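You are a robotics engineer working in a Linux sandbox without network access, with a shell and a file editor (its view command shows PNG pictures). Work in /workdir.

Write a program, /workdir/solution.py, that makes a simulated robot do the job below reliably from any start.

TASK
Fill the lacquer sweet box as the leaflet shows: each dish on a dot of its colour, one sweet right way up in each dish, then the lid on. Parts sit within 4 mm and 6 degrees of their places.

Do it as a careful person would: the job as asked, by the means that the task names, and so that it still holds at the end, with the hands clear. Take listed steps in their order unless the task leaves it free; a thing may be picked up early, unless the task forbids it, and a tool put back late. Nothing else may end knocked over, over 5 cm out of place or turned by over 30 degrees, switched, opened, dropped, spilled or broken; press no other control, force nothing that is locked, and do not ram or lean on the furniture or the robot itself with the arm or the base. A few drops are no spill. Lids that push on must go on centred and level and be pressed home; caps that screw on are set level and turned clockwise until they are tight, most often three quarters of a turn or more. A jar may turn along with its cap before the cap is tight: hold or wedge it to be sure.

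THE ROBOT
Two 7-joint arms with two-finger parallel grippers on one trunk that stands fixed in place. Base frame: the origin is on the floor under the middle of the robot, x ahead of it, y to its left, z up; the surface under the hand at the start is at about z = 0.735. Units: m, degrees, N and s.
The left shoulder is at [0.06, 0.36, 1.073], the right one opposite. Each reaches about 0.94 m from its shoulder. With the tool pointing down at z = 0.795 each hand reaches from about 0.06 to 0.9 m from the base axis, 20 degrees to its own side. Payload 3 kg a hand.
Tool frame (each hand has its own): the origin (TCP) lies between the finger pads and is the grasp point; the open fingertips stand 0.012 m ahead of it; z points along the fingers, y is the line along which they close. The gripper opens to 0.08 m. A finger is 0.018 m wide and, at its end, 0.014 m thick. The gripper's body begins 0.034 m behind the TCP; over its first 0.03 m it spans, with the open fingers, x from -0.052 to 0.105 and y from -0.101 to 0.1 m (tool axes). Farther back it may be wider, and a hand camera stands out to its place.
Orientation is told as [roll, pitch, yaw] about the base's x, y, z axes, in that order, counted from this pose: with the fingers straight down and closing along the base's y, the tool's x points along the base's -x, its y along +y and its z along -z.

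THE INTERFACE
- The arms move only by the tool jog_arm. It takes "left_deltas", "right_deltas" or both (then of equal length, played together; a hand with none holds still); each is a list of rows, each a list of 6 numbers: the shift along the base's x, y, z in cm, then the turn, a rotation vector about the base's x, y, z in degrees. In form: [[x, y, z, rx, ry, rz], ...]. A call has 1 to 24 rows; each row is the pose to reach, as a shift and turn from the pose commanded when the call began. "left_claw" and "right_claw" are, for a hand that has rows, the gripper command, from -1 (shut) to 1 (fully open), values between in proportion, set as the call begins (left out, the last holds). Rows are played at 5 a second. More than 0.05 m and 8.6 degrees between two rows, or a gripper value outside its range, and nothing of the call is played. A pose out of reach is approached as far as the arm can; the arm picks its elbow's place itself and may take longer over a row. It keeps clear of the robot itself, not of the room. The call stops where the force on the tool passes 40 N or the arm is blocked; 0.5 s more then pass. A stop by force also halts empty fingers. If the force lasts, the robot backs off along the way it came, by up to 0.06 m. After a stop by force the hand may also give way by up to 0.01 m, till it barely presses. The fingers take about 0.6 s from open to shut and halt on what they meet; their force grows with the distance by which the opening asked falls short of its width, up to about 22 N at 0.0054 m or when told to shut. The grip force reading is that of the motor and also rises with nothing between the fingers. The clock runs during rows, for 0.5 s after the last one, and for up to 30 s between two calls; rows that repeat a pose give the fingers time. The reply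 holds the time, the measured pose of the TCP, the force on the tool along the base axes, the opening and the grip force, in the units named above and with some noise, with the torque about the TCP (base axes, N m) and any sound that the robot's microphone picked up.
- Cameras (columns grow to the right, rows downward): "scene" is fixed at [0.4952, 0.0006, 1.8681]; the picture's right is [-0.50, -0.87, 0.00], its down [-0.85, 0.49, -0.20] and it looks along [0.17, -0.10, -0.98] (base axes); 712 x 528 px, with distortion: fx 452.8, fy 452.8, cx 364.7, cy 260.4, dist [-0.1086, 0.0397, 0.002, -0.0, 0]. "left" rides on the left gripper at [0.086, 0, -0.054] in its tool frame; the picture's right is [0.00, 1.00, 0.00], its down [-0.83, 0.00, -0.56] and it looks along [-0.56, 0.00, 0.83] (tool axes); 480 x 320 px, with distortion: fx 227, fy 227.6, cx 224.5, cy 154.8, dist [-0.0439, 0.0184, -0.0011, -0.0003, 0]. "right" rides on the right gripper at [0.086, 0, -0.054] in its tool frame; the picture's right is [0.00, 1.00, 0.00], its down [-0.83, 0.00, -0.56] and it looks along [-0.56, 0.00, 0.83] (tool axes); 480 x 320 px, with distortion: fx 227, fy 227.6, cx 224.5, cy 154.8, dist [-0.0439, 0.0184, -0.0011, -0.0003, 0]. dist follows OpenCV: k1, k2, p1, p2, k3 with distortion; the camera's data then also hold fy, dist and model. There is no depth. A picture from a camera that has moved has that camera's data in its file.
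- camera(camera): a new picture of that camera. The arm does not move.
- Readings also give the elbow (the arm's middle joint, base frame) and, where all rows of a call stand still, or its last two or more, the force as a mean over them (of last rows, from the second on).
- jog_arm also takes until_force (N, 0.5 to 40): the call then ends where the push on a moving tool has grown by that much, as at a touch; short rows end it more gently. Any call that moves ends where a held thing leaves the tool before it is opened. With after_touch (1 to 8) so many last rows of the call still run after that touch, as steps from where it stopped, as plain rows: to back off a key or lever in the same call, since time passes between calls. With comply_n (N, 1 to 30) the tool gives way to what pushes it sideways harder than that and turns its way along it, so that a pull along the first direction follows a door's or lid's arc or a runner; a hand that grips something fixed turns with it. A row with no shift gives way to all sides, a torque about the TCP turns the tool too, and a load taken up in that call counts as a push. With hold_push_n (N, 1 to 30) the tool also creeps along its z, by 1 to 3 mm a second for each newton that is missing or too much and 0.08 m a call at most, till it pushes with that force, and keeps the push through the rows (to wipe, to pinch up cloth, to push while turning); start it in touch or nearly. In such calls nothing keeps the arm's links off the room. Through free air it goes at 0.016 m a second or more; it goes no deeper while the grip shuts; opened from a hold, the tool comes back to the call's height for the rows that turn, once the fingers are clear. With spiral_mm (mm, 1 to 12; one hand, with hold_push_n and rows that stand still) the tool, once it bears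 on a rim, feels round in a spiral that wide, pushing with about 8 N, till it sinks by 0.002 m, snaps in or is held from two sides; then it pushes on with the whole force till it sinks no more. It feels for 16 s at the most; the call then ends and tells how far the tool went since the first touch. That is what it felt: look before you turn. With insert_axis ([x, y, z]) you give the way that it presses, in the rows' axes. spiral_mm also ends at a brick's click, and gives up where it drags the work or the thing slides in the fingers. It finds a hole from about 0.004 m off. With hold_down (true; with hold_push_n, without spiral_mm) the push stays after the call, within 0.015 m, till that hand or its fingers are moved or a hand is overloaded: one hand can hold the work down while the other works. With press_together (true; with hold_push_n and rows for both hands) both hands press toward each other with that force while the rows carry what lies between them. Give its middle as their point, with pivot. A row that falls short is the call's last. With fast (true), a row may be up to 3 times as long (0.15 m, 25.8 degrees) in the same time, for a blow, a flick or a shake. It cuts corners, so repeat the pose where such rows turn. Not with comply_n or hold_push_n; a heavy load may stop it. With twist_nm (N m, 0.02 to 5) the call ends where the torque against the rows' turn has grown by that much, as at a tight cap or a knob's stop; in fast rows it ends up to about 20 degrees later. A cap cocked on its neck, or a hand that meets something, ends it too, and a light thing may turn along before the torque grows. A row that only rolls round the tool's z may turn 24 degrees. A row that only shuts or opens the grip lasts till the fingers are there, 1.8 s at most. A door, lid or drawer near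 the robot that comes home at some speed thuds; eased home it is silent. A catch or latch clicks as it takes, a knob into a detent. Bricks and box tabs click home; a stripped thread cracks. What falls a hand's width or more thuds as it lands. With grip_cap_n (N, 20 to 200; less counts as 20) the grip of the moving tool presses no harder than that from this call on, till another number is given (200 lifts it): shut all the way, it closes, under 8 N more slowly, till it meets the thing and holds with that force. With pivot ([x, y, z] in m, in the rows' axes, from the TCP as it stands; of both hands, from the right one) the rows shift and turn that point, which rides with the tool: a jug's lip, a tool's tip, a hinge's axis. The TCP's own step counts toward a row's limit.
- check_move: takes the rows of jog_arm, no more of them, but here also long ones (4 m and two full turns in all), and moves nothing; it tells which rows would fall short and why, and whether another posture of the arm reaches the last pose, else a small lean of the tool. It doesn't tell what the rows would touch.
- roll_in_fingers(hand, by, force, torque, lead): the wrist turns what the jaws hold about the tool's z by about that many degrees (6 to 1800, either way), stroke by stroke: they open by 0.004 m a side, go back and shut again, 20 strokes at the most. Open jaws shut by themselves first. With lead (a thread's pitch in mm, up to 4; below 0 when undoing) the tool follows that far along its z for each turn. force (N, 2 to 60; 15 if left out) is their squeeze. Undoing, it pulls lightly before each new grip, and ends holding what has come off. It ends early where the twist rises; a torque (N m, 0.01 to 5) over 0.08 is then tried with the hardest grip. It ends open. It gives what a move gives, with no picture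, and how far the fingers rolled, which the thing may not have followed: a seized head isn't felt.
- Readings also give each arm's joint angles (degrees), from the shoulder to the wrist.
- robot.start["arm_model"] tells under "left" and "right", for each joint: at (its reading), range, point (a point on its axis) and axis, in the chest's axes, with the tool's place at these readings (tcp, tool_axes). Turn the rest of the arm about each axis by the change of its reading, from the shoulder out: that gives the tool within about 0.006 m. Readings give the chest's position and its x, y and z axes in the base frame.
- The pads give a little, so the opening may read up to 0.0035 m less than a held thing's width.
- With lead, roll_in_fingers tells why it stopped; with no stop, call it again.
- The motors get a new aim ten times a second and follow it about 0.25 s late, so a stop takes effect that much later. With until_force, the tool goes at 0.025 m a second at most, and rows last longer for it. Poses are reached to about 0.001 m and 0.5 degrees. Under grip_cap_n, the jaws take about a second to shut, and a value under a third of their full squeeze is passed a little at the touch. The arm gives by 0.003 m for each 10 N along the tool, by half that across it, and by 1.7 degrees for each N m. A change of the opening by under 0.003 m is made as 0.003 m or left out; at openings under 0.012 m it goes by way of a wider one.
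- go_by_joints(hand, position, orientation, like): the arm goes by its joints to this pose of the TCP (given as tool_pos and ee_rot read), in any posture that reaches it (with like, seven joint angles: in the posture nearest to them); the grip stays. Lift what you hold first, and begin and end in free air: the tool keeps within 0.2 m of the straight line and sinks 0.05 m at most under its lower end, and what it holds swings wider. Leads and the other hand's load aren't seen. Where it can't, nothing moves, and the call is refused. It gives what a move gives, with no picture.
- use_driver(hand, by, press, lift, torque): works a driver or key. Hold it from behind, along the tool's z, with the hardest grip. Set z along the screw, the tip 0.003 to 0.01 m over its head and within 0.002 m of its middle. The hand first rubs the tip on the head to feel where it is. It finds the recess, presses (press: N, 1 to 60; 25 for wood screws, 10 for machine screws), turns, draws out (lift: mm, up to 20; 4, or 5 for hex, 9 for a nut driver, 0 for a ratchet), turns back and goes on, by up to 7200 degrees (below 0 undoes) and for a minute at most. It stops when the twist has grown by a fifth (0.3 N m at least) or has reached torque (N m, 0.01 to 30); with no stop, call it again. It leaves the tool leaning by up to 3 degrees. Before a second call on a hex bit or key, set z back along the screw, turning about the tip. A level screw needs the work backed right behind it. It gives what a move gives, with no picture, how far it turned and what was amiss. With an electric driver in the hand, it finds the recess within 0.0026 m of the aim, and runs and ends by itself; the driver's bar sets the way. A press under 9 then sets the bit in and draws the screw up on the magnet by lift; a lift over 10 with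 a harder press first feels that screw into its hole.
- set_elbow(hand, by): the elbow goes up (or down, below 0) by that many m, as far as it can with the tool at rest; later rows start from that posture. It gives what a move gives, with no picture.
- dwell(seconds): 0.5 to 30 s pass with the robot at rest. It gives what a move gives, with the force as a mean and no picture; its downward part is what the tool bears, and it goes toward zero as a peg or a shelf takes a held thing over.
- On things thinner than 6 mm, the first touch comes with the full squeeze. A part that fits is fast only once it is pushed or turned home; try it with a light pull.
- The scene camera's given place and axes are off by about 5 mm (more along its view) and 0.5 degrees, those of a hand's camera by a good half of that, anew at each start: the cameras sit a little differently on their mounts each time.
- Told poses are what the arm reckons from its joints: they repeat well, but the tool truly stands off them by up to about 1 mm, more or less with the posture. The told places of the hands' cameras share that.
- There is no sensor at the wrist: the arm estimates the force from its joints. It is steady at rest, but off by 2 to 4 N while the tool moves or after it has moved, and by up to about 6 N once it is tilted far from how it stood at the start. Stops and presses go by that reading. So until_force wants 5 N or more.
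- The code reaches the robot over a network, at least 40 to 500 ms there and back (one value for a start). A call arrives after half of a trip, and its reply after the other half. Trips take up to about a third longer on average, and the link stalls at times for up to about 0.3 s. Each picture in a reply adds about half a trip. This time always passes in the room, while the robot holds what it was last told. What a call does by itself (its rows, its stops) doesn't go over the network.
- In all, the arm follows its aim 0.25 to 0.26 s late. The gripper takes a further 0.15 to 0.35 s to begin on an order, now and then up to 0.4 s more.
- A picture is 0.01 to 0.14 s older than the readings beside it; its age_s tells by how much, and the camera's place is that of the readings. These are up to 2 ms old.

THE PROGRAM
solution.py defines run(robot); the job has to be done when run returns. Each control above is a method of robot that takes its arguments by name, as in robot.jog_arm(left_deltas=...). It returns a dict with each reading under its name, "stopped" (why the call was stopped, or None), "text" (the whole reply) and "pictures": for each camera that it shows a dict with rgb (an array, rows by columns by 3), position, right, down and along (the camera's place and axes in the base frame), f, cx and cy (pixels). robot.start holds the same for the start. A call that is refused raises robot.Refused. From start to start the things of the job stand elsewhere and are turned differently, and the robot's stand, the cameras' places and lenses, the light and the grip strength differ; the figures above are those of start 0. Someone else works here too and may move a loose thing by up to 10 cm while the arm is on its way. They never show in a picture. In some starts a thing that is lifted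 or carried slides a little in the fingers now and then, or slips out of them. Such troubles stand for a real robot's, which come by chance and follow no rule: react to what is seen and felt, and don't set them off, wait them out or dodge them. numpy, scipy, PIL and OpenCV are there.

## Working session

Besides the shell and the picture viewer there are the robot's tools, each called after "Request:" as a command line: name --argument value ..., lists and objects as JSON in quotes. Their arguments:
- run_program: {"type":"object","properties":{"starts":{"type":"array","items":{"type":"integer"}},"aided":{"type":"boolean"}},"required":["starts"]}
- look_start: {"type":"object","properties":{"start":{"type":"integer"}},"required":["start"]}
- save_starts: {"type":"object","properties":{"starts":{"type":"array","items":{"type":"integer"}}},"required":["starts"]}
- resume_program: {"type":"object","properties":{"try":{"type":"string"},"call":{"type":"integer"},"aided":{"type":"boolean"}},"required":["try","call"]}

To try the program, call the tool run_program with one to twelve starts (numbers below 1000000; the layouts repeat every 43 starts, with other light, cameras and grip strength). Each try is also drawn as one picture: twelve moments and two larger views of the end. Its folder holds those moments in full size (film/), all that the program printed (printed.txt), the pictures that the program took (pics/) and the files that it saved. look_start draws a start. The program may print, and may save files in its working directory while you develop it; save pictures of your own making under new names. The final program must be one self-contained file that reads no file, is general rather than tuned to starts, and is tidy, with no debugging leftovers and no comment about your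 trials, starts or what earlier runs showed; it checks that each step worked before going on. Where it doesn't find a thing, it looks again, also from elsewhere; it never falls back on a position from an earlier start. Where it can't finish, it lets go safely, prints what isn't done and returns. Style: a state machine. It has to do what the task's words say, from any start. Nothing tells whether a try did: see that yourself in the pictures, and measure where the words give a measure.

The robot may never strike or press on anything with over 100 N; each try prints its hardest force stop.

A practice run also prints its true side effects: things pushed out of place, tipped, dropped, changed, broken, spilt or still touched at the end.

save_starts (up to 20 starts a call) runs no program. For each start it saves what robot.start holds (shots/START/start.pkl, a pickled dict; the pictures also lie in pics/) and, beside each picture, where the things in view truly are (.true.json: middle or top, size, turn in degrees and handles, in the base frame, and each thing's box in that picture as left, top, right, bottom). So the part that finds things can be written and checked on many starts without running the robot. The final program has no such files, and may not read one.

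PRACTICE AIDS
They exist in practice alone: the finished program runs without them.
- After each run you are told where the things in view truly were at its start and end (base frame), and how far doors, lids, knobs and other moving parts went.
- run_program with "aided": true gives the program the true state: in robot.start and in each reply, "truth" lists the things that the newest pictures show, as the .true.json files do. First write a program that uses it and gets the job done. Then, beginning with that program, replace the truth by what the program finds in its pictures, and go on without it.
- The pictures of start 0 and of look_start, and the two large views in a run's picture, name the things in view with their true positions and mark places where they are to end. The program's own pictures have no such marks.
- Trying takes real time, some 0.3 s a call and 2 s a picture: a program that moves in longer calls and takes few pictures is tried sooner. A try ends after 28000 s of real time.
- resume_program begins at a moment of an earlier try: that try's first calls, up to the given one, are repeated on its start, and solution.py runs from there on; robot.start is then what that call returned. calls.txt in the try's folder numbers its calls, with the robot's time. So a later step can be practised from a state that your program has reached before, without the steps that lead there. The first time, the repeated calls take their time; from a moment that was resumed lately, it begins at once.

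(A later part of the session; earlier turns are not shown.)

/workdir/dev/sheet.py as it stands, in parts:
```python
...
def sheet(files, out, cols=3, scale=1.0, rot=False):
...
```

```bash
cd /workdir; ls; ls dev runs; cat dev/base.py; cat dev/geo.py; cat dev/sheet.py
```

```text
dev
pics
runs
shots
solution.py
start0
dev:
base.py
c1.py
e1.py
e2.py
e3.py
e4.py
e5.py
geo.py
geo2.py
sheet.py

runs:
004_start11
005_start1
006_start1
007_start1
008_start1
009_start1
010_start16
010_start17
010_start25
010_start33
010_start4
010_start57
import numpy as np, cv2, json, pickle
from scipy.spatial.transform import Rotation as Rot
R0 = np.diag([-1.0, 1.0, -1.0])
def rz(d): return Rot.from_euler('z', d, degrees=True).as_matrix()
def ry(d): return Rot.from_euler('y', d, degrees=True).as_matrix()
def rx(d): return Rot.from_euler('x', d, degrees=True).as_matrix()
def ori(yaw, lean=0.0):
    # lean>0: fingers point away from the camera side
    return rz(yaw) @ ry(-lean) @ R0
class Rig:
    def __init__(s, robot):
        s.r = robot; s.last = robot.start; s.n = 0; s.log=[]
    def pose(s, h):
        return np.array(s.last[h+'_tool_pos']), Rot.from_euler('xyz', s.last[h+'_ee_rot'], degrees=True).as_matrix() @ R0
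    def note(s, rep):
        for k,v in rep.items():
            s.last = {**s.last, k: v}
        return rep
    def move(s, h, p, R=None, step=0.04, rstep=8.0, claw=None, hold=0, **kw):
        while True:
            p0, Ra = s.pose(h)
            R = Ra if R is None else R
            d = np.array(p) - p0; rv = Rot.from_matrix(R @ Ra.T).as_rotvec(degrees=True)
            n = max(1, int(np.ceil(max(np.linalg.norm(d)/step, np.linalg.norm(rv)/rstep))))
            m = min(n, 24-hold)
            rows = [list(map(float, np.r_[d*100*i/n, rv*i/n])) for i in range(1, m+1)]
            rows += [rows[-1]]*hold
            a = {h+'_deltas': rows, **kw}
            if claw is not None: a[h+'_claw'] = claw
            rep = s.note(s.r.jog_arm(**a))
            if rep['stopped'] and 'as was asked' not in rep['stopped']: print('STOP', rep['stopped'])
            if m == n or rep['stopped']: return rep
    def grip(s, h, opening, n=5, **kw):
        rep = s.note(s.r.jog_arm(**{h+'_deltas': [[0]*6]*n, h+'_claw': float(np.clip(opening/0.04-1,-1,1))}, **kw))
        print('grip', opening, '->', rep[h+'_opening'], rep[h+'_finger_force'], rep[h+'_ft_force'], rep['stopped'])
        return rep
    def snap(s, cam, tag=''):
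        rep = s.r.camera(camera=cam)
        s.log.append(dict(tag=tag, cam=cam, pic=rep['pictures'][cam], truth=rep.get('truth'), state={k:v for k,v in s.last.items() if k not in ('pictures','truth','text','arm_model')}))

        return rep
    def say(s, h, tag=''):
        L=s.last; print(tag, h, L[h+'_tool_pos'], L[h+'_ee_rot'], 'F', L[h+'_ft_force'], 'op', L[h+'_opening'], L[h+'_finger_force'], 'q', L[h+'_joint angles'], 't', L['clock'])
def things(rep):
    t = rep['truth']
    return t['things'] if isinstance(t, dict) else t
def find(g, name, near):
    T=[t for t in things(g.last) if name in t['name']]
    t=min(T,key=lambda t: np.hypot(t['centre'][0]-near[0],t['centre'][1]-near[1]))
    print('   truth',t['name'],t['centre'],t['yaw'],t['tilt'],t['size'])
    return t
import pickle, numpy as np, cv2
from scipy.optimize import least_squares
from scipy.spatial.transform import Rotation as Rot
L=pickle.load(open('runs/005_start1/log.pkl','rb'))
def cam(p,c=np.zeros(6)):
    A=np.array([p['right'],p['down'],p['along']]).T
    u,_,vt=np.linalg.svd(A);A=u@vt
    return p['position']+A@c[:3], A@Rot.from_rotvec(c[3:]).as_matrix()
def proj(p,P,c=np.zeros(6)):
    o,A=cam(p,c);q=(np.asarray(P)-o)@A;x=q[...,0]/q[...,2];y=q[...,1]/q[...,2];k1,k2,p1,p2,_=p['dist'];r=x*x+y*y;g=1+k1*r+k2*r*r
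    return np.stack([p['f']*(x*g+2*p1*x*y+p2*(r+2*x*x))+p['cx'],p['fy']*(y*g+p1*(r+2*y*y)+2*p2*x*y)+p['cy']],-1)
def ortho(p,c,cx,cy,z,half,res):
    n=int(2*half/res);a=(np.arange(n)-(n-1)/2)*res
    X,Y=np.meshgrid(cx-a,cy-a,indexing='ij')
    uv=proj(p,np.stack([X,Y,X*0+z],-1),c).astype(np.float32)
    return cv2.remap(p['rgb'],uv[...,0],uv[...,1],cv2.INTER_CUBIC)
if __name__=='__main__':
    obs=[]
    for i,l in enumerate(L):
        if l['tag']!='box' and i not in (4,6): continue
        p=l['pic']
        im=ortho(p,np.zeros(6),0.698,-0.13,0.753,0.1,0.0004).astype(float)
        ch=im.max(2)-im.min(2); m=(ch>35)&(im.max(2)>70)
        n,lab,st,ce=cv2.connectedComponentsWithStats(m.astype(np.uint8))
        for k in range(1,n):
            if 1500<st[k,4]<3000 and abs(st[k,2]-st[k,3])<4:
                P=np.array([0.698-(ce[k,1]-249.5)*0.0004,-0.13-(ce[k,0]-249.5)*0.0004,0.753])
                d=P[:2]-[0.698,-0.13]; j=-1 if np.hypot(*d)<0.02 else int(round(np.degrees(np.arctan2(d[1],d[0]))/60))%6
                print(i,j,P.round(4),np.sqrt(st[k,4]/np.pi)*0.4); obs.append((p,j,proj(p,P)))
    def res(x):
        r=[]
        for p,j,uv in obs:
            P=[0.698,-0.13,0.753]+(0 if j<0 else x[6])*np.array([np.cos(j*np.pi/3),np.sin(j*np.pi/3),0])
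            r+=list(proj(p,P,x[:6])-uv)
        return r
    s=least_squares(res,[0]*6+[0.066]); print(s.x.round(4),np.std(s.fun)); np.save('/tmp/c.npy',s.x[:6])
    c=s.x[:6]
    def grid(im,half,res,step=0.01):
        im=im.copy();n=im.shape[0]
        for k in range(-int(half/step),int(half/step)+1):
            q=int(round((n-1)/2+k*step/res)); 
            for k2 in range(-int(half/step),int(half/step)+1):
                q2=int(round((n-1)/2+k2*step/res)); cv2.circle(im,(q,q2),1 if k and k2 else 2,(0,255,255),-1)
        return im
    gam=lambda im:(255*(im/255.)**0.6).astype(np.uint8)
    a=grid(gam(ortho(L[9]['pic'],c,0.698,-0.13,0.760,0.13,0.0003)),0.13,0.0003)
    b=grid(gam(ortho(L[9]['pic'],c,0.698,-0.13,0.793,0.13,0.0003)),0.13,0.0003)
    d=grid(ortho(L[10]['pic'],c,0.553,0.121,0.775,0.065,0.00015),0.065,0.00015)
    e=grid(ortho(L[11]['pic'],c,0.518,-0.025,0.775,0.065,0.00015),0.065,0.00015)
    cv2.imwrite('/tmp/a.png',np.vstack([np.hstack([a,b]),np.hstack([d,e])])[...,::-1])
import sys, cv2, numpy as np
def sheet(files, out, cols=3, scale=1.0, rot=False):
    ims=[]
    for f in files:
        im=cv2.imread(f) if isinstance(f,str) else f
        if rot: im=im[::-1,::-1].copy()
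        im=cv2.resize(im,(int(480*scale),int(320*scale)),interpolation=cv2.INTER_CUBIC)
        if isinstance(f,str): cv2.putText(im,f.split('/')[-1][:-4],(3,12),0,0.45,(0,255,255),1)
        ims.append(im)
    while len(ims)%cols: ims.append(ims[0]*0)
    cv2.imwrite(out,np.vstack([np.hstack(ims[i:i+cols]) for i in range(0,len(ims),cols)]))
if __name__=='__main__':
    sheet(sys.argv[5:], sys.argv[1], int(sys.argv[2]), float(sys.argv[3]), sys.argv[4]=='1')
```

```bash
cd /workdir; cat dev/c1.py; cat shots/0/pics/*scene*.true.json | head -120
```

```text
def T(g,name): return [t for t in things(g.last) if name in t['name']]
def near(g,t): 
    return min(T(g,t['name']),key=lambda u: np.hypot(u['centre'][0]-t['centre'][0],u['centre'][1]-t['centre'][1]))
def wrap(a,per,mid): return (a-mid+per/2)%per-per/2+mid
def run(robot):
    import sys; sys.stdout=open("out.txt","w",buffering=1)
    g = Rig(robot)
    try: body(g)
    finally: pickle.dump(g.log, open('log.pkl','wb'))
def body(g):
    b=T(g,'board'); x=T(g,'lacquer sweet box'); l=T(g,'lid')[0]
    box=np.array(b[0]['centre'][:2])+[0.058,0] if b else np.array(x[0]['centre'][:2]) if x else np.array(l['centre'][:2])+[0.006,0.305]
    def look(h,p,R,tag,**kw):
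        g.move(h,p,R,step=0.048,hold=1,**kw); g.snap(h,tag); g.log[-1]['box']=box
    def over(c,z,yaw,ahead=0): return [c[0]+ahead*np.cos(np.radians(yaw)),c[1]+ahead*np.sin(np.radians(yaw)),z]
    h='left'
    look(h,[box[0]-0.10,box[1]+0.33,1.0],ori(0,-10),'survey')
    far=max(T(g,'fan'),key=lambda t:t['centre'][0]-0.1*t['centre'][1]); c=far['centre']
    look(h,[c[0]-0.06,c[1],0.90],ori(0),'dish')
    look(h,[c[0]-0.01,c[1]+0.035,0.85],ori(-205,-22),'dish')
    c=min(T(g,'fan'),key=lambda t:t['centre'][0]-t['centre'][1])['centre']
    for yaw,z in ((-150,0.86),(-60,0.89),(30,0.85)): look(h,over(c,z,yaw),ori(yaw),'cal')
    g.move(h,[0.40,0.5,1.0],ori(0),step=0.048)
    h='right'
    for dy in (-0.33,0.18,-0.05): look(h,[box[0]-0.13,box[1]+dy,1.0],ori(0,-10),'survey')
    for yaw,z,a in ((-75,0.87,0),(0,0.90,-0.0),(90,0.85,0),(180,0.88,0.02)): look(h,over(box,z,yaw,a),ori(yaw),'cal')
    c=T(g,'lid')[0]['centre']
    look(h,over(c,0.90,0),ori(0),'lid'); look(h,over(c,0.83,0),ori(0),'lid',claw=0.2)
    done=set()
    for t in sorted(T(g,'moon')+T(g,'pastry')+T(g,'persim'),key=lambda t:t['centre'][1]):
        c=t['centre']; yaw=0 if t['tilt'] else np.random.choice([0,45,90,-45])
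        look(h,over(c,0.87,yaw,0.04),ori(yaw),'sweet',claw=0.6)
        c=near(g,t)['centre']
        look(h,over(c,0.815,yaw,0.0),ori(yaw),'sweet')
        t=near(g,t); c=t['centre']
        if not t['tilt'] and t['name'] not in done and c[2]>0.755 and c[0]<box[0]-0.185:
            done.add(t['name']); z=0.747+0.012+0.008
            g.move(h,over(c,0.80,yaw),ori(yaw)); g.move(h,over(c,z,yaw),step=0.01,until_force=8)
            g.grip(h,{'m':0.038,'w':0.036,'d':0.0395}[t['name'][0]])
            look(h,over(c,0.825,yaw),ori(yaw),'heldsweet')
            g.move(h,over(c,z+0.001,yaw),step=0.02); g.grip(h,0.06,n=3); g.move(h,over(c,0.82,yaw))
    for t in (T(g,'yellow')[0],min(T(g,'fan'),key=lambda t:t['centre'][0]+0.7*t['centre'][1])):
        c=t['centre']; yaw=wrap(t['yaw'],180 if 'fan' in t['name'] else 60,60)
        look(h,over(c,0.89,yaw,0.02),ori(yaw),'dish',claw=-0.62)
        t=near(g,t); c=t['centre']; yaw=wrap(t['yaw'],180 if 'fan' in t['name'] else 60,60)
        look(h,over(c,0.83,yaw),ori(yaw),'dish')
        t=near(g,t); c=t['centre']; yaw=wrap(t['yaw'],180 if 'fan' in t['name'] else 60,60)
        g.move(h,over(c,0.795,yaw),ori(yaw)); g.move(h,over(c,0.773,yaw),step=0.01,until_force=8); g.grip(h,0.05,n=4)
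        g.move(h,over(c,0.84,yaw))
        if 'fan' in t['name']:
            a=wrap(t['yaw']+270,60,0)*0+np.random.choice([120,180,240]); d=wrap(a-(t['yaw']+270),360,0)
            if not -100<yaw+d<200: d=wrap(180-(t['yaw']+270),360,0); a=180
            p=box+0.0625*np.array([np.cos(np.radians(a)),np.sin(np.radians(a))]); y2=yaw+d
        else: p=box; y2=90
        look(h,over(p,0.83,y2),ori(y2),'helddish')
        g.move(h,over(p,0.84,y2)); g.move(h,over(c,0.84,yaw),ori(yaw)); g.move(h,over(c,0.774,yaw),step=0.02); g.grip(h,0.015,n=3); g.move(h,over(c,0.84,yaw))
{"time_s": 0.0, "things": [{"name": "pink fan dish", "centre": [0.856, 0.192, 0.761], "size": [0.11, 0.065, 0.028], "yaw": -90.0, "tilt": 0, "foot_top_z": [0.747, 0.775], "box": [213, 246, 253, 283]}, {"name": "mooncake", "centre": [0.585, -0.368, 0.759], "size": [0.042, 0.042, 0.024], "yaw": 12.0, "tilt": 0, "foot_top_z": [0.747, 0.771], "box": [471, 250, 480, 254]}, {"name": "green fan dish", "centre": [0.856, 0.05, 0.761], "size": [0.11, 0.065, 0.028], "yaw": -90.0, "tilt": 0, "foot_top_z": [0.747, 0.775], "box": [263, 218, 302, 255]}, {"name": "white pastry", "centre": [0.599, -0.204, 0.759], "size": [0.045, 0.045, 0.025], "yaw": 126.0, "tilt": 0, "foot_top_z": [0.747, 0.772], "box": [407, 263, 425, 281]}, {"name": "pink fan dish", "centre": [0.74, 0.033, 0.761], "size": [0.11, 0.065, 0.028], "yaw": 108.0, "tilt": 0, "foot_top_z": [0.747, 0.775], "box": [280, 245, 319, 284]}, {"name": "mooncake", "centre": [0.638, -0.669, 0.747], "size": [0.042, 0.042, 0.024], "yaw": -49.0, "tilt": 0, "foot_top_z": [0.735, 0.759], "box": [545, 167, 564, 185]}, {"name": "green fan dish", "centre": [0.749, 0.23, 0.761], "size": [0.11, 0.065, 0.028], "yaw": 113.0, "tilt": 0, "foot_top_z": [0.747, 0.775], "box": [208, 280, 248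, 319]}, {"name": "white pastry", "centre": [0.622, -0.447, 0.759], "size": [0.045, 0.045, 0.025], "yaw": -90.0, "tilt": 0, "foot_top_z": [0.747, 0.772]}, {"name": "pink fan dish", "centre": [0.646, 0.192, 0.761], "size": [0.11, 0.065, 0.028], "yaw": -90.0, "tilt": 0, "foot_top_z": [0.747, 0.775], "box": [252, 319, 292, 340]}, {"name": "mooncake", "centre": [0.562, 0.055, 0.756], "size": [0.042, 0.042, 0.024], "yaw": -63.0, "tilt": 31, "foot_top_z": [0.731, 0.781], "box": [323, 327, 341, 347]}, {"name": "green fan dish", "centre": [0.646, 0.05, 0.761], "size": [0.11, 0.065, 0.028], "yaw": -90.0, "tilt": 0, "foot_top_z": [0.747, 0.775], "box": [303, 291, 342, 328]}, {"name": "white pastry", "centre": [0.611, -0.6, 0.759], "size": [0.045, 0.045, 0.025], "yaw": -13.0, "tilt": 0, "foot_top_z": [0.747, 0.772]}, {"name": "yellow six-sided dish", "centre": [0.618, -0.075, 0.761], "size": [0.071, 0.061, 0.028], "yaw": -90.0, "tilt": 0, "foot_top_z": [0.747, 0.775], "box": [355, 276, 380, 305]}, {"name": "dried persimmon", "centre": [0.645, -0.282, 0.757], "size": [0.044, 0.044, 0.021], "yaw": -124.0, "tilt": 0, "foot_top_z": [0.747, 0.768], "box": [424, 233, 441, 251]}, {"name": "lacquer lid", "centre": [0.792, -0.485, 0.768], "size": [0.253, 0.219, 0.043], "yaw": -90.0, "tilt": 0, "foot_top_z": [0.747, 0.79], "box": [427, 115, 511, 205]}, {"name": "sweet box board", "centre": [0.74, -0.18, 0.741], "size": [0.9, 0.34, 0.012], "yaw": -90.0, "tilt": 0, "foot_top_z": [0.735, 0.747], "box": [196, 104, 556, 376]}]}
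```

View /workdir/start0/pics/000_scene.png

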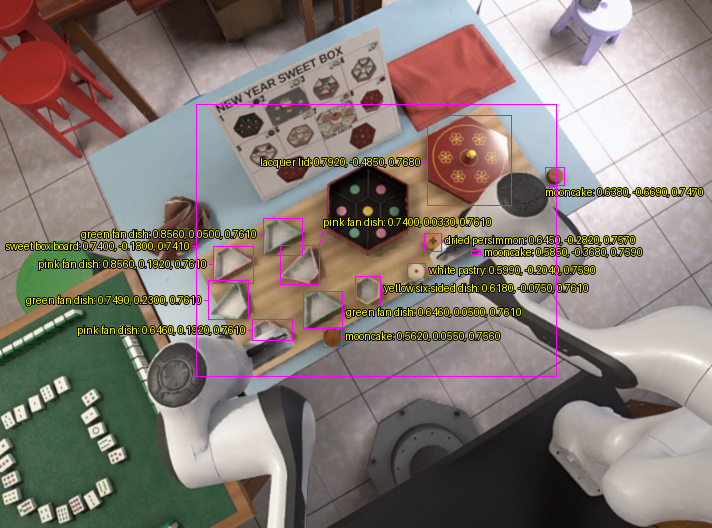

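```bash
cd /workdir; cat > dev/ds.py <<'E'
import pickle, numpy as np, cv2, glob
def load(n): return pickle.load(open(glob.glob(f'/workdir/runs/010_start{n}/log.pkl')[0],'rb'))
STARTS=[4,17,25,33,16,57]
def things(l):
    t=l['truth']; return t['things'] if isinstance(t,dict) else t
E
python3 - <<'E'
import sys; sys.path.insert(0,'dev')
from ds import *; from sheet import sheet
L=load(17)
for i,l in enumerate(L): print(i,l['tag'],l['cam'],l['state'][l['cam']+'_tool_pos'],l['state'][l['cam']+'_ee_rot'])
print(L[0]['pic'].keys())
ims=[]
for i in [0,1,3,6,7,8,9,10,11,13,14,15,16,17,len(L)-6,len(L)-5,len(L)-4,len(L)-3,len(L)-2,len(L)-1]:
    im=L[i]['pic']['rgb'][...,::-1].copy(); cv2.putText(im,f"{i} {L[i]['tag']}",(3,14),0,0.5,(0,255,255),1); ims.append(im)
sheet(ims,'/tmp/a.png',4,0.95)
E
```

```text
0 survey left [0.5974, 0.0497, 0.9997] [0.1, 9.7, 0.1]
1 dish left [0.6958, -0.0498, 0.9002] [-0.1, 0.3, -0.1]
2 dish left [0.7378, -0.0213, 0.8597] [-5.2, 19.5, 125.0]
3 cal left [0.7363, -0.0204, 0.8592] [-5.2, 19.4, 125.4]
4 cal left [0.7359, -0.021, 0.8597] [-5.3, 19.4, 125.4]
5 cal left [0.546, 0.0917, 0.8498] [0.3, -0.1, 30.2]
6 survey right [0.5678, -0.6104, 0.9997] [0.0, 9.9, 0.1]
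7 survey right [0.5679, -0.0996, 0.9999] [0.0, 10.0, 0.1]
8 survey right [0.5681, -0.33, 1.0003] [-0.1, 10.1, -0.3]
9 cal right [0.6983, -0.2799, 0.8704] [0.0, 0.0, -75.0]
10 cal right [0.6982, -0.2804, 0.8994] [0.2, 0.0, 0.1]
11 cal right [0.6981, -0.2794, 0.8505] [-0.1, -0.1, 90.2]
12 cal right [0.6783, -0.2805, 0.8792] [-0.2, 0.0, 179.7]
13 lid right [0.6911, -0.5849, 0.9009] [0.3, 0.2, 0.1]
14 lid right [0.692, -0.5851, 0.8297] [0.0, -0.1, 0.2]
15 sweet right [0.5438, -0.7346, 0.87] [-0.2, 0.0, 89.7]
16 sweet right [0.5445, -0.7755, 0.8146] [-0.1, -0.2, 90.3]
17 sweet right [0.5626, -0.6197, 0.8702] [0.4, 0.1, -0.1]
18 sweet right [0.5212, -0.6202, 0.8153] [-0.1, 0.3, 0.0]
19 sweet right [0.4938, -0.4788, 0.8696] [-0.3, -0.2, -0.1]
20 sweet right [0.4544, -0.479, 0.8152] [0.4, 0.0, -0.1]
21 sweet right [0.5615, -0.4736, 0.8703] [-0.3, 0.0, 0.0]
22 sweet right [0.5221, -0.4745, 0.8143] [0.1, -0.2, 0.0]
23 sweet right [0.5227, -0.4047, 0.8705] [0.0, 0.2, -0.2]
24 sweet right [0.483, -0.405, 0.8147] [0.0, 0.2, 0.4]
25 heldsweet right [0.4827, -0.4054, 0.825] [0.4, 0.0, -0.1]
26 sweet right [0.5623, -0.2858, 0.8709] [-0.1, 0.1, 45.2]
27 sweet right [0.534, -0.314, 0.8149] [-0.1, 0.1, 45.1]
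28 sweet right [0.5008, -0.0599, 0.8701] [0.1, -0.3, -0.3]
29 sweet right [0.4616, -0.0602, 0.8149] [-0.2, 0.0, 0.1]
30 dish right [0.5152, -0.1604, 0.8897] [0.2, 0.0, 39.0]
31 dish right [0.4996, -0.1733, 0.8302] [0.2, 0.0, 38.9]
32 helddish right [0.6986, -0.2803, 0.8306] [-0.1, 0.2, 90.1]
33 dish right [0.5459, -0.0301, 0.8906] [0.2, 0.0, 90.2]
34 dish right [0.5459, -0.0501, 0.8296] [0.0, 0.0, 89.7]
35 helddish right [0.667, -0.3337, 0.8308] [0.0, 0.4, 149.9]
dict_keys(['position', 'right', 'down', 'along', 'f', 'cx', 'cy', 'fy', 'dist', 'model', 'age_s', 'rgb'])
```

View /tmp/a.png

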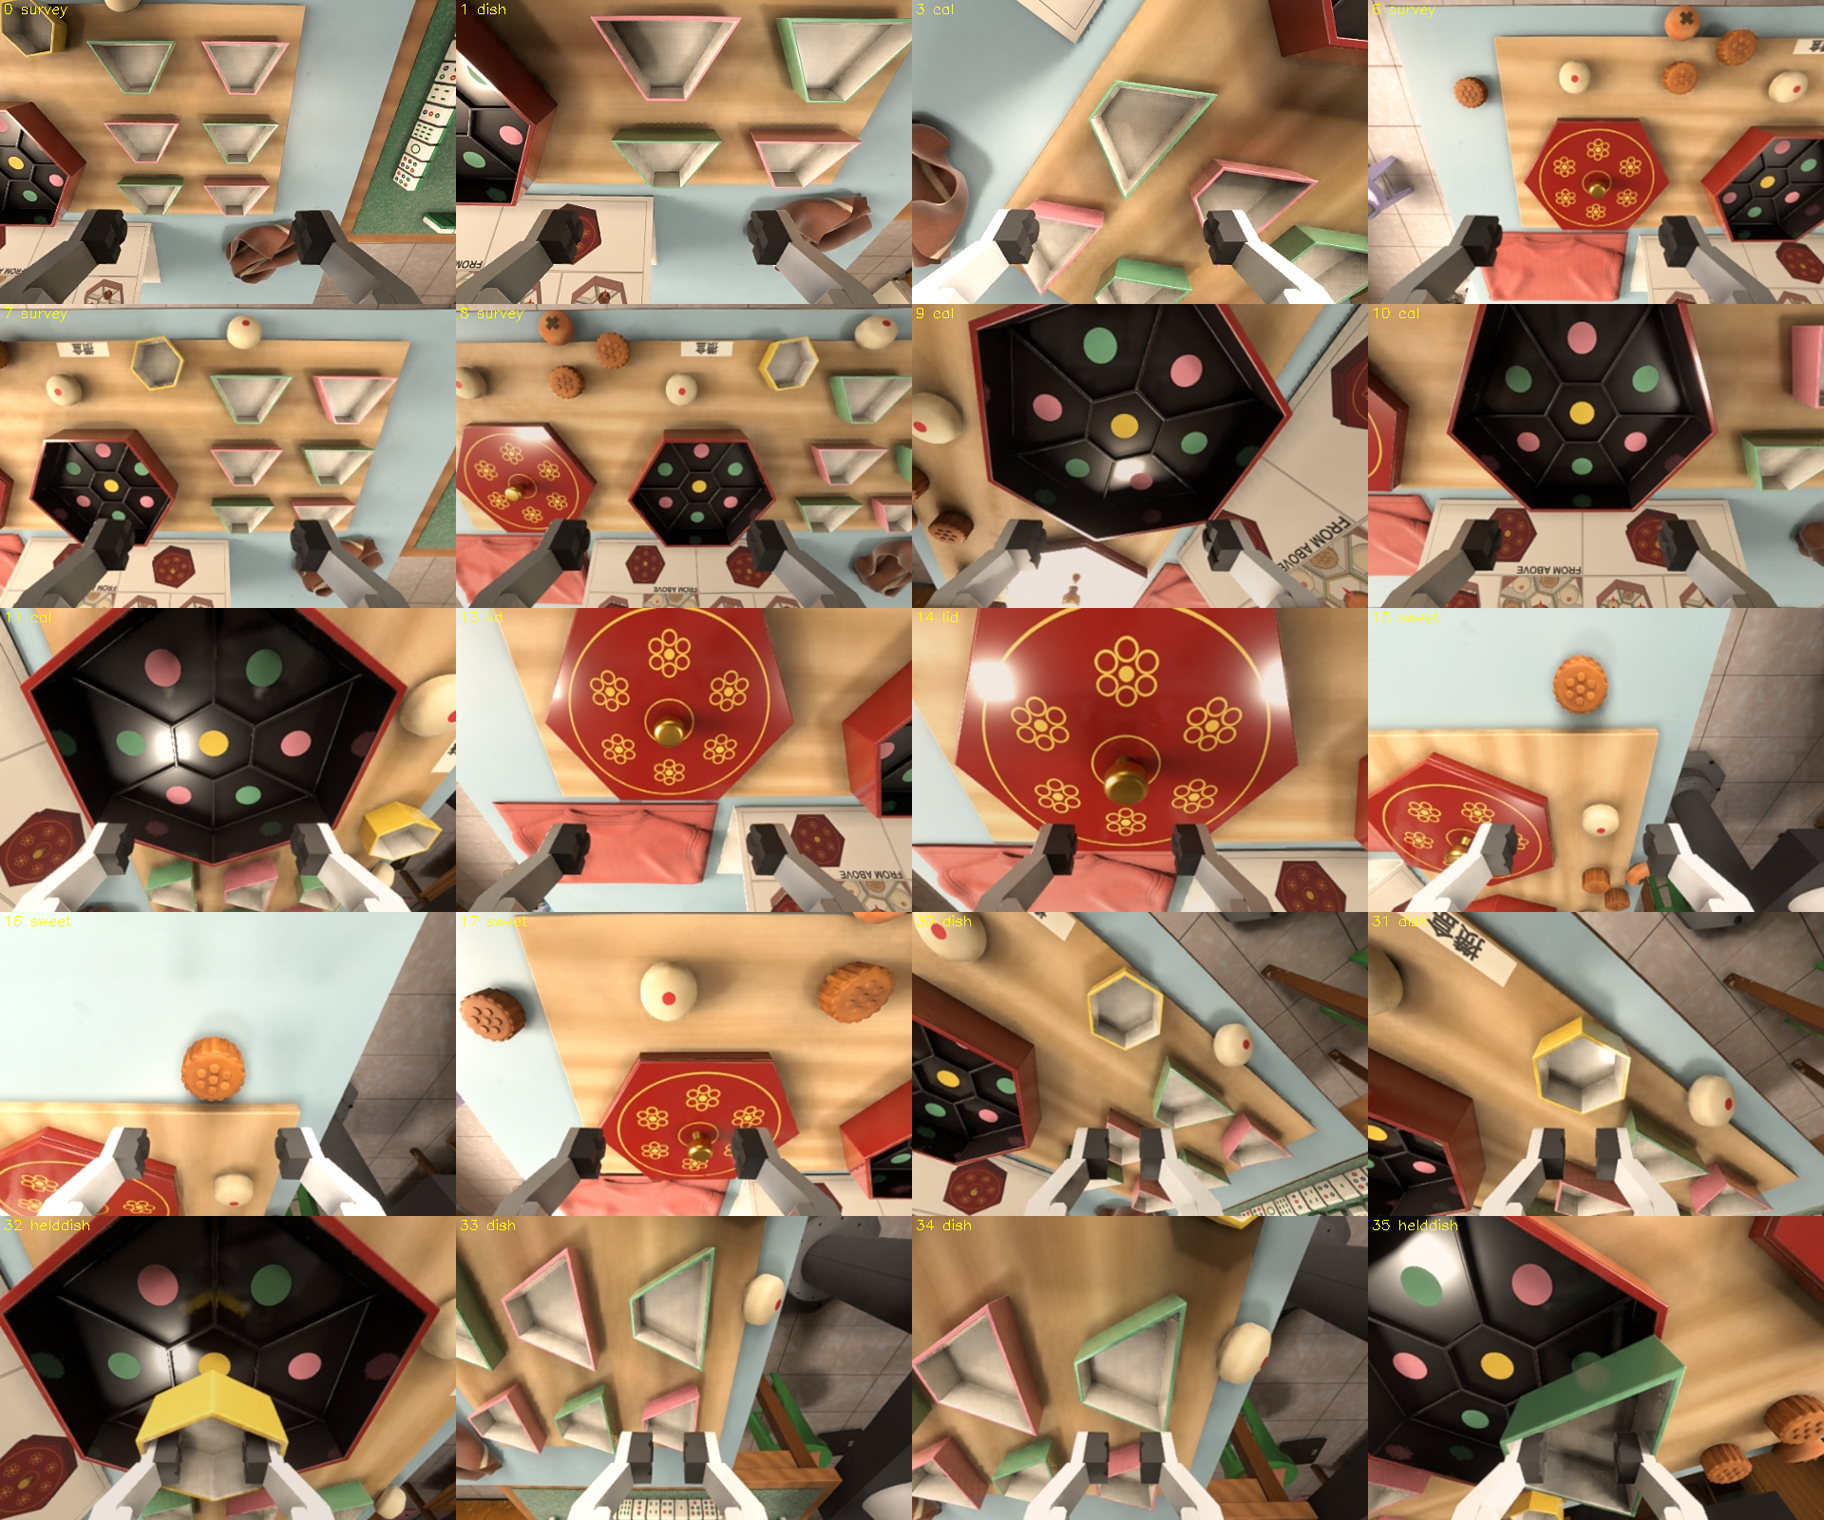

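```bash
cd /workdir; python3 - <<'E'
import sys; sys.path.insert(0,'dev')
from ds import *; from sheet import sheet
ims=[]
for s in range(0,42):
    S=pickle.load(open(f'shots/{s}/start.pkl','rb'))
    c='left' if s%2 else 'right'
    im=S['pictures'][c]['rgb'][...,::-1].copy(); cv2.putText(im,f"{s}",(3,24),0,0.9,(0,255,255),2); ims.append(im)
sheet(ims,'/tmp/a.png',6,0.65)
E
```

```text
(no output)
```

View /tmp/a.png

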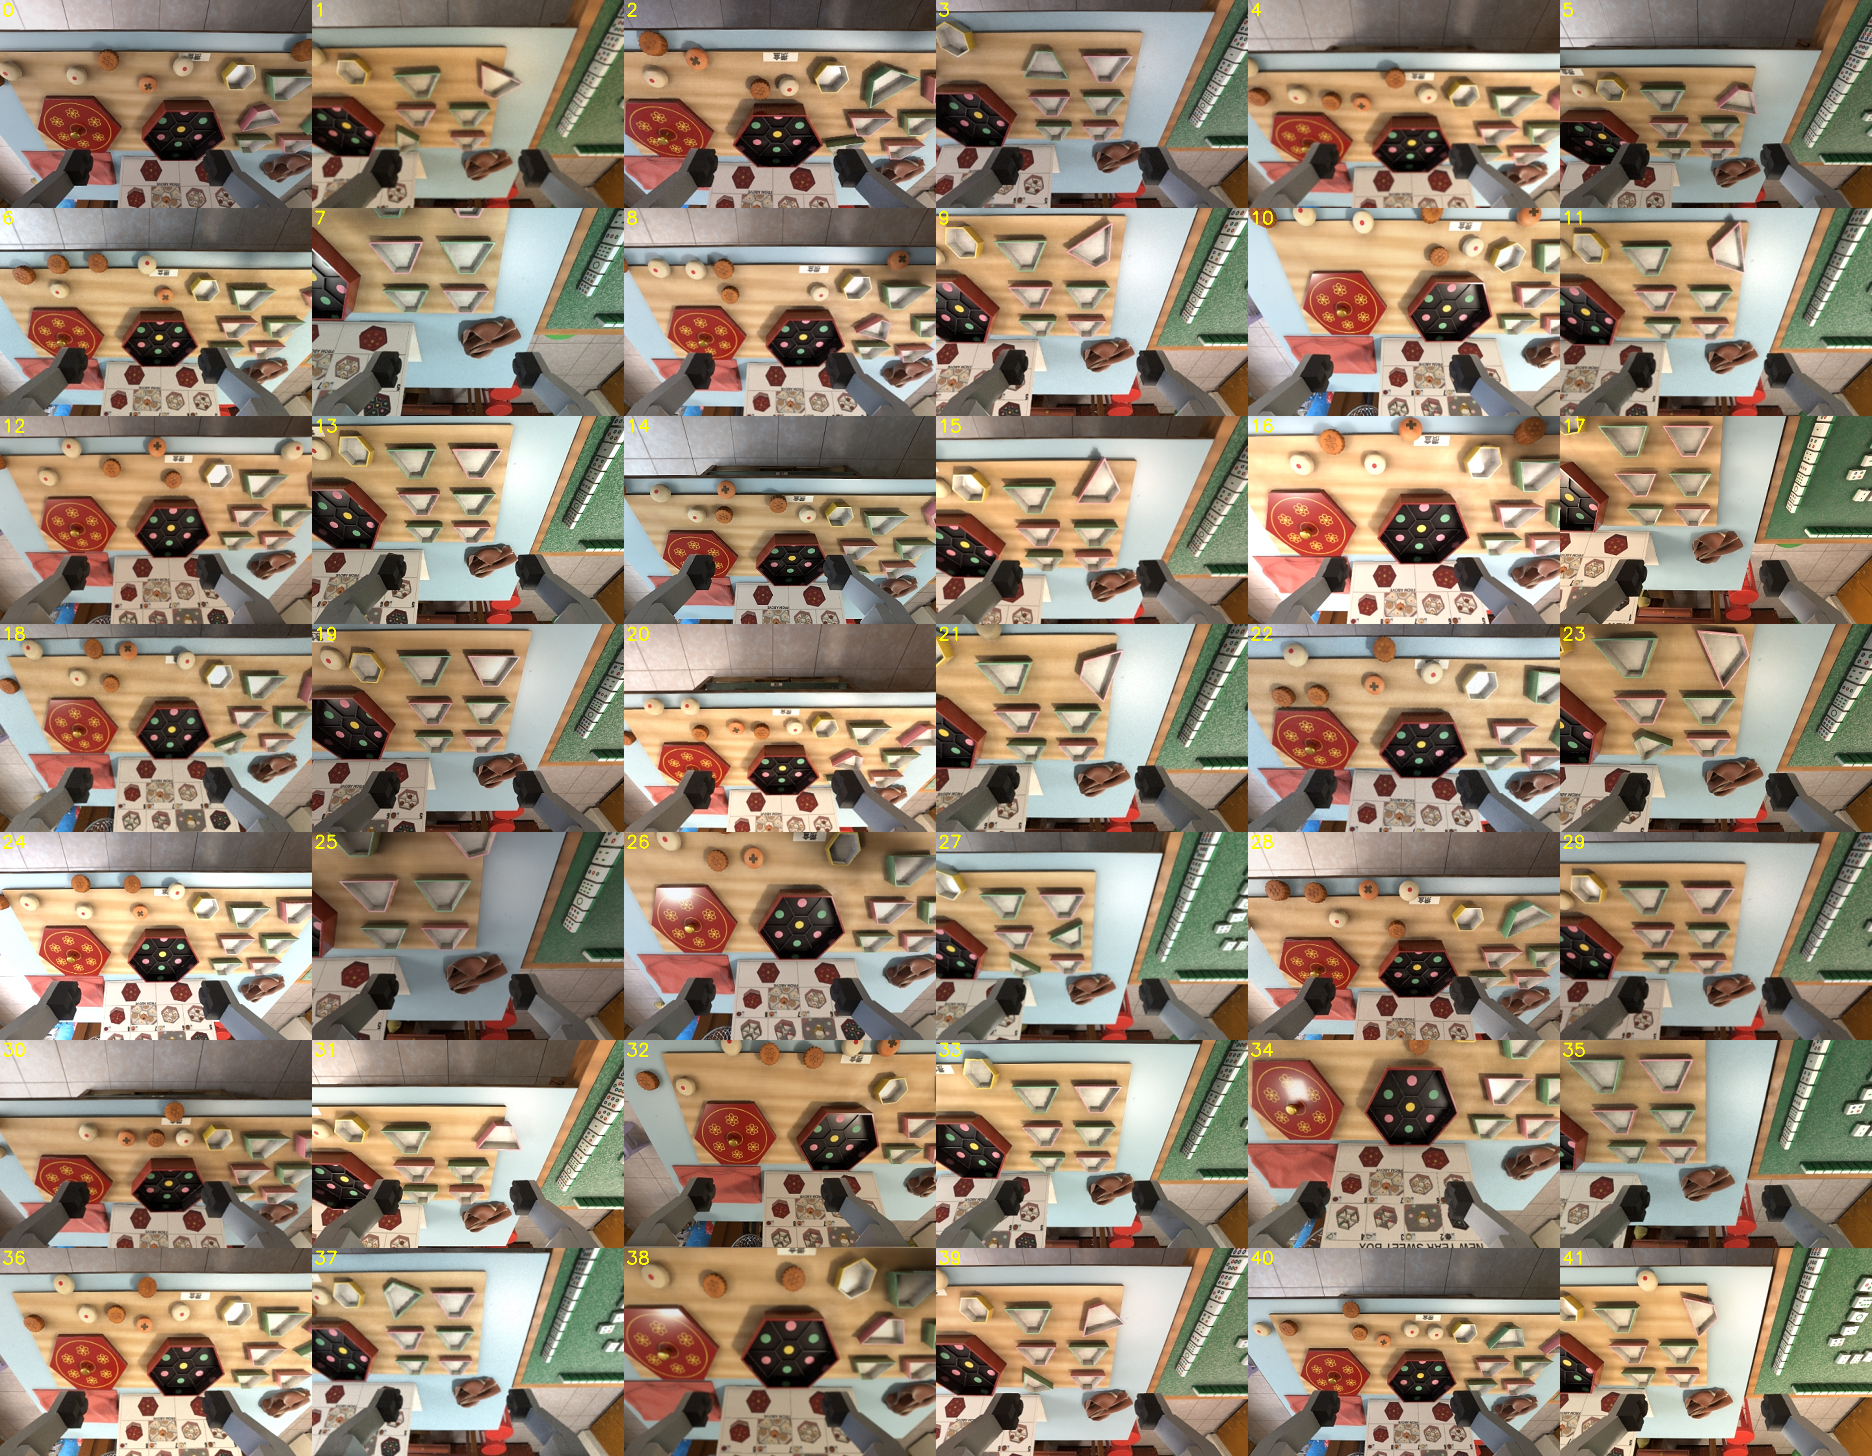

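```bash
cd /workdir; python3 - <<'E'
import sys; sys.path.insert(0,'dev')
from ds import *; from sheet import sheet
ims=[]
for s,i in [(16,7),(16,8),(25,7),(4,8),(16,-1),(25,-2)]:
    L=load(s); im=L[i]['pic']['rgb'].astype(np.float32)
    R,G,B=im[...,0],im[...,1],im[...,2]
    m=G-0.55*R-0.45*B; y=(R-B)/(R+G+B+30)
    ims+= [im[...,::-1].astype(np.uint8), cv2.cvtColor(np.clip(128+3*m,0,255).astype(np.uint8),8), cv2.cvtColor(np.clip(50+500*y,0,255).astype(np.uint8),8)]
sheet(ims,'/tmp/a.png',3,1.0)
E
```

```text
(no output)
```

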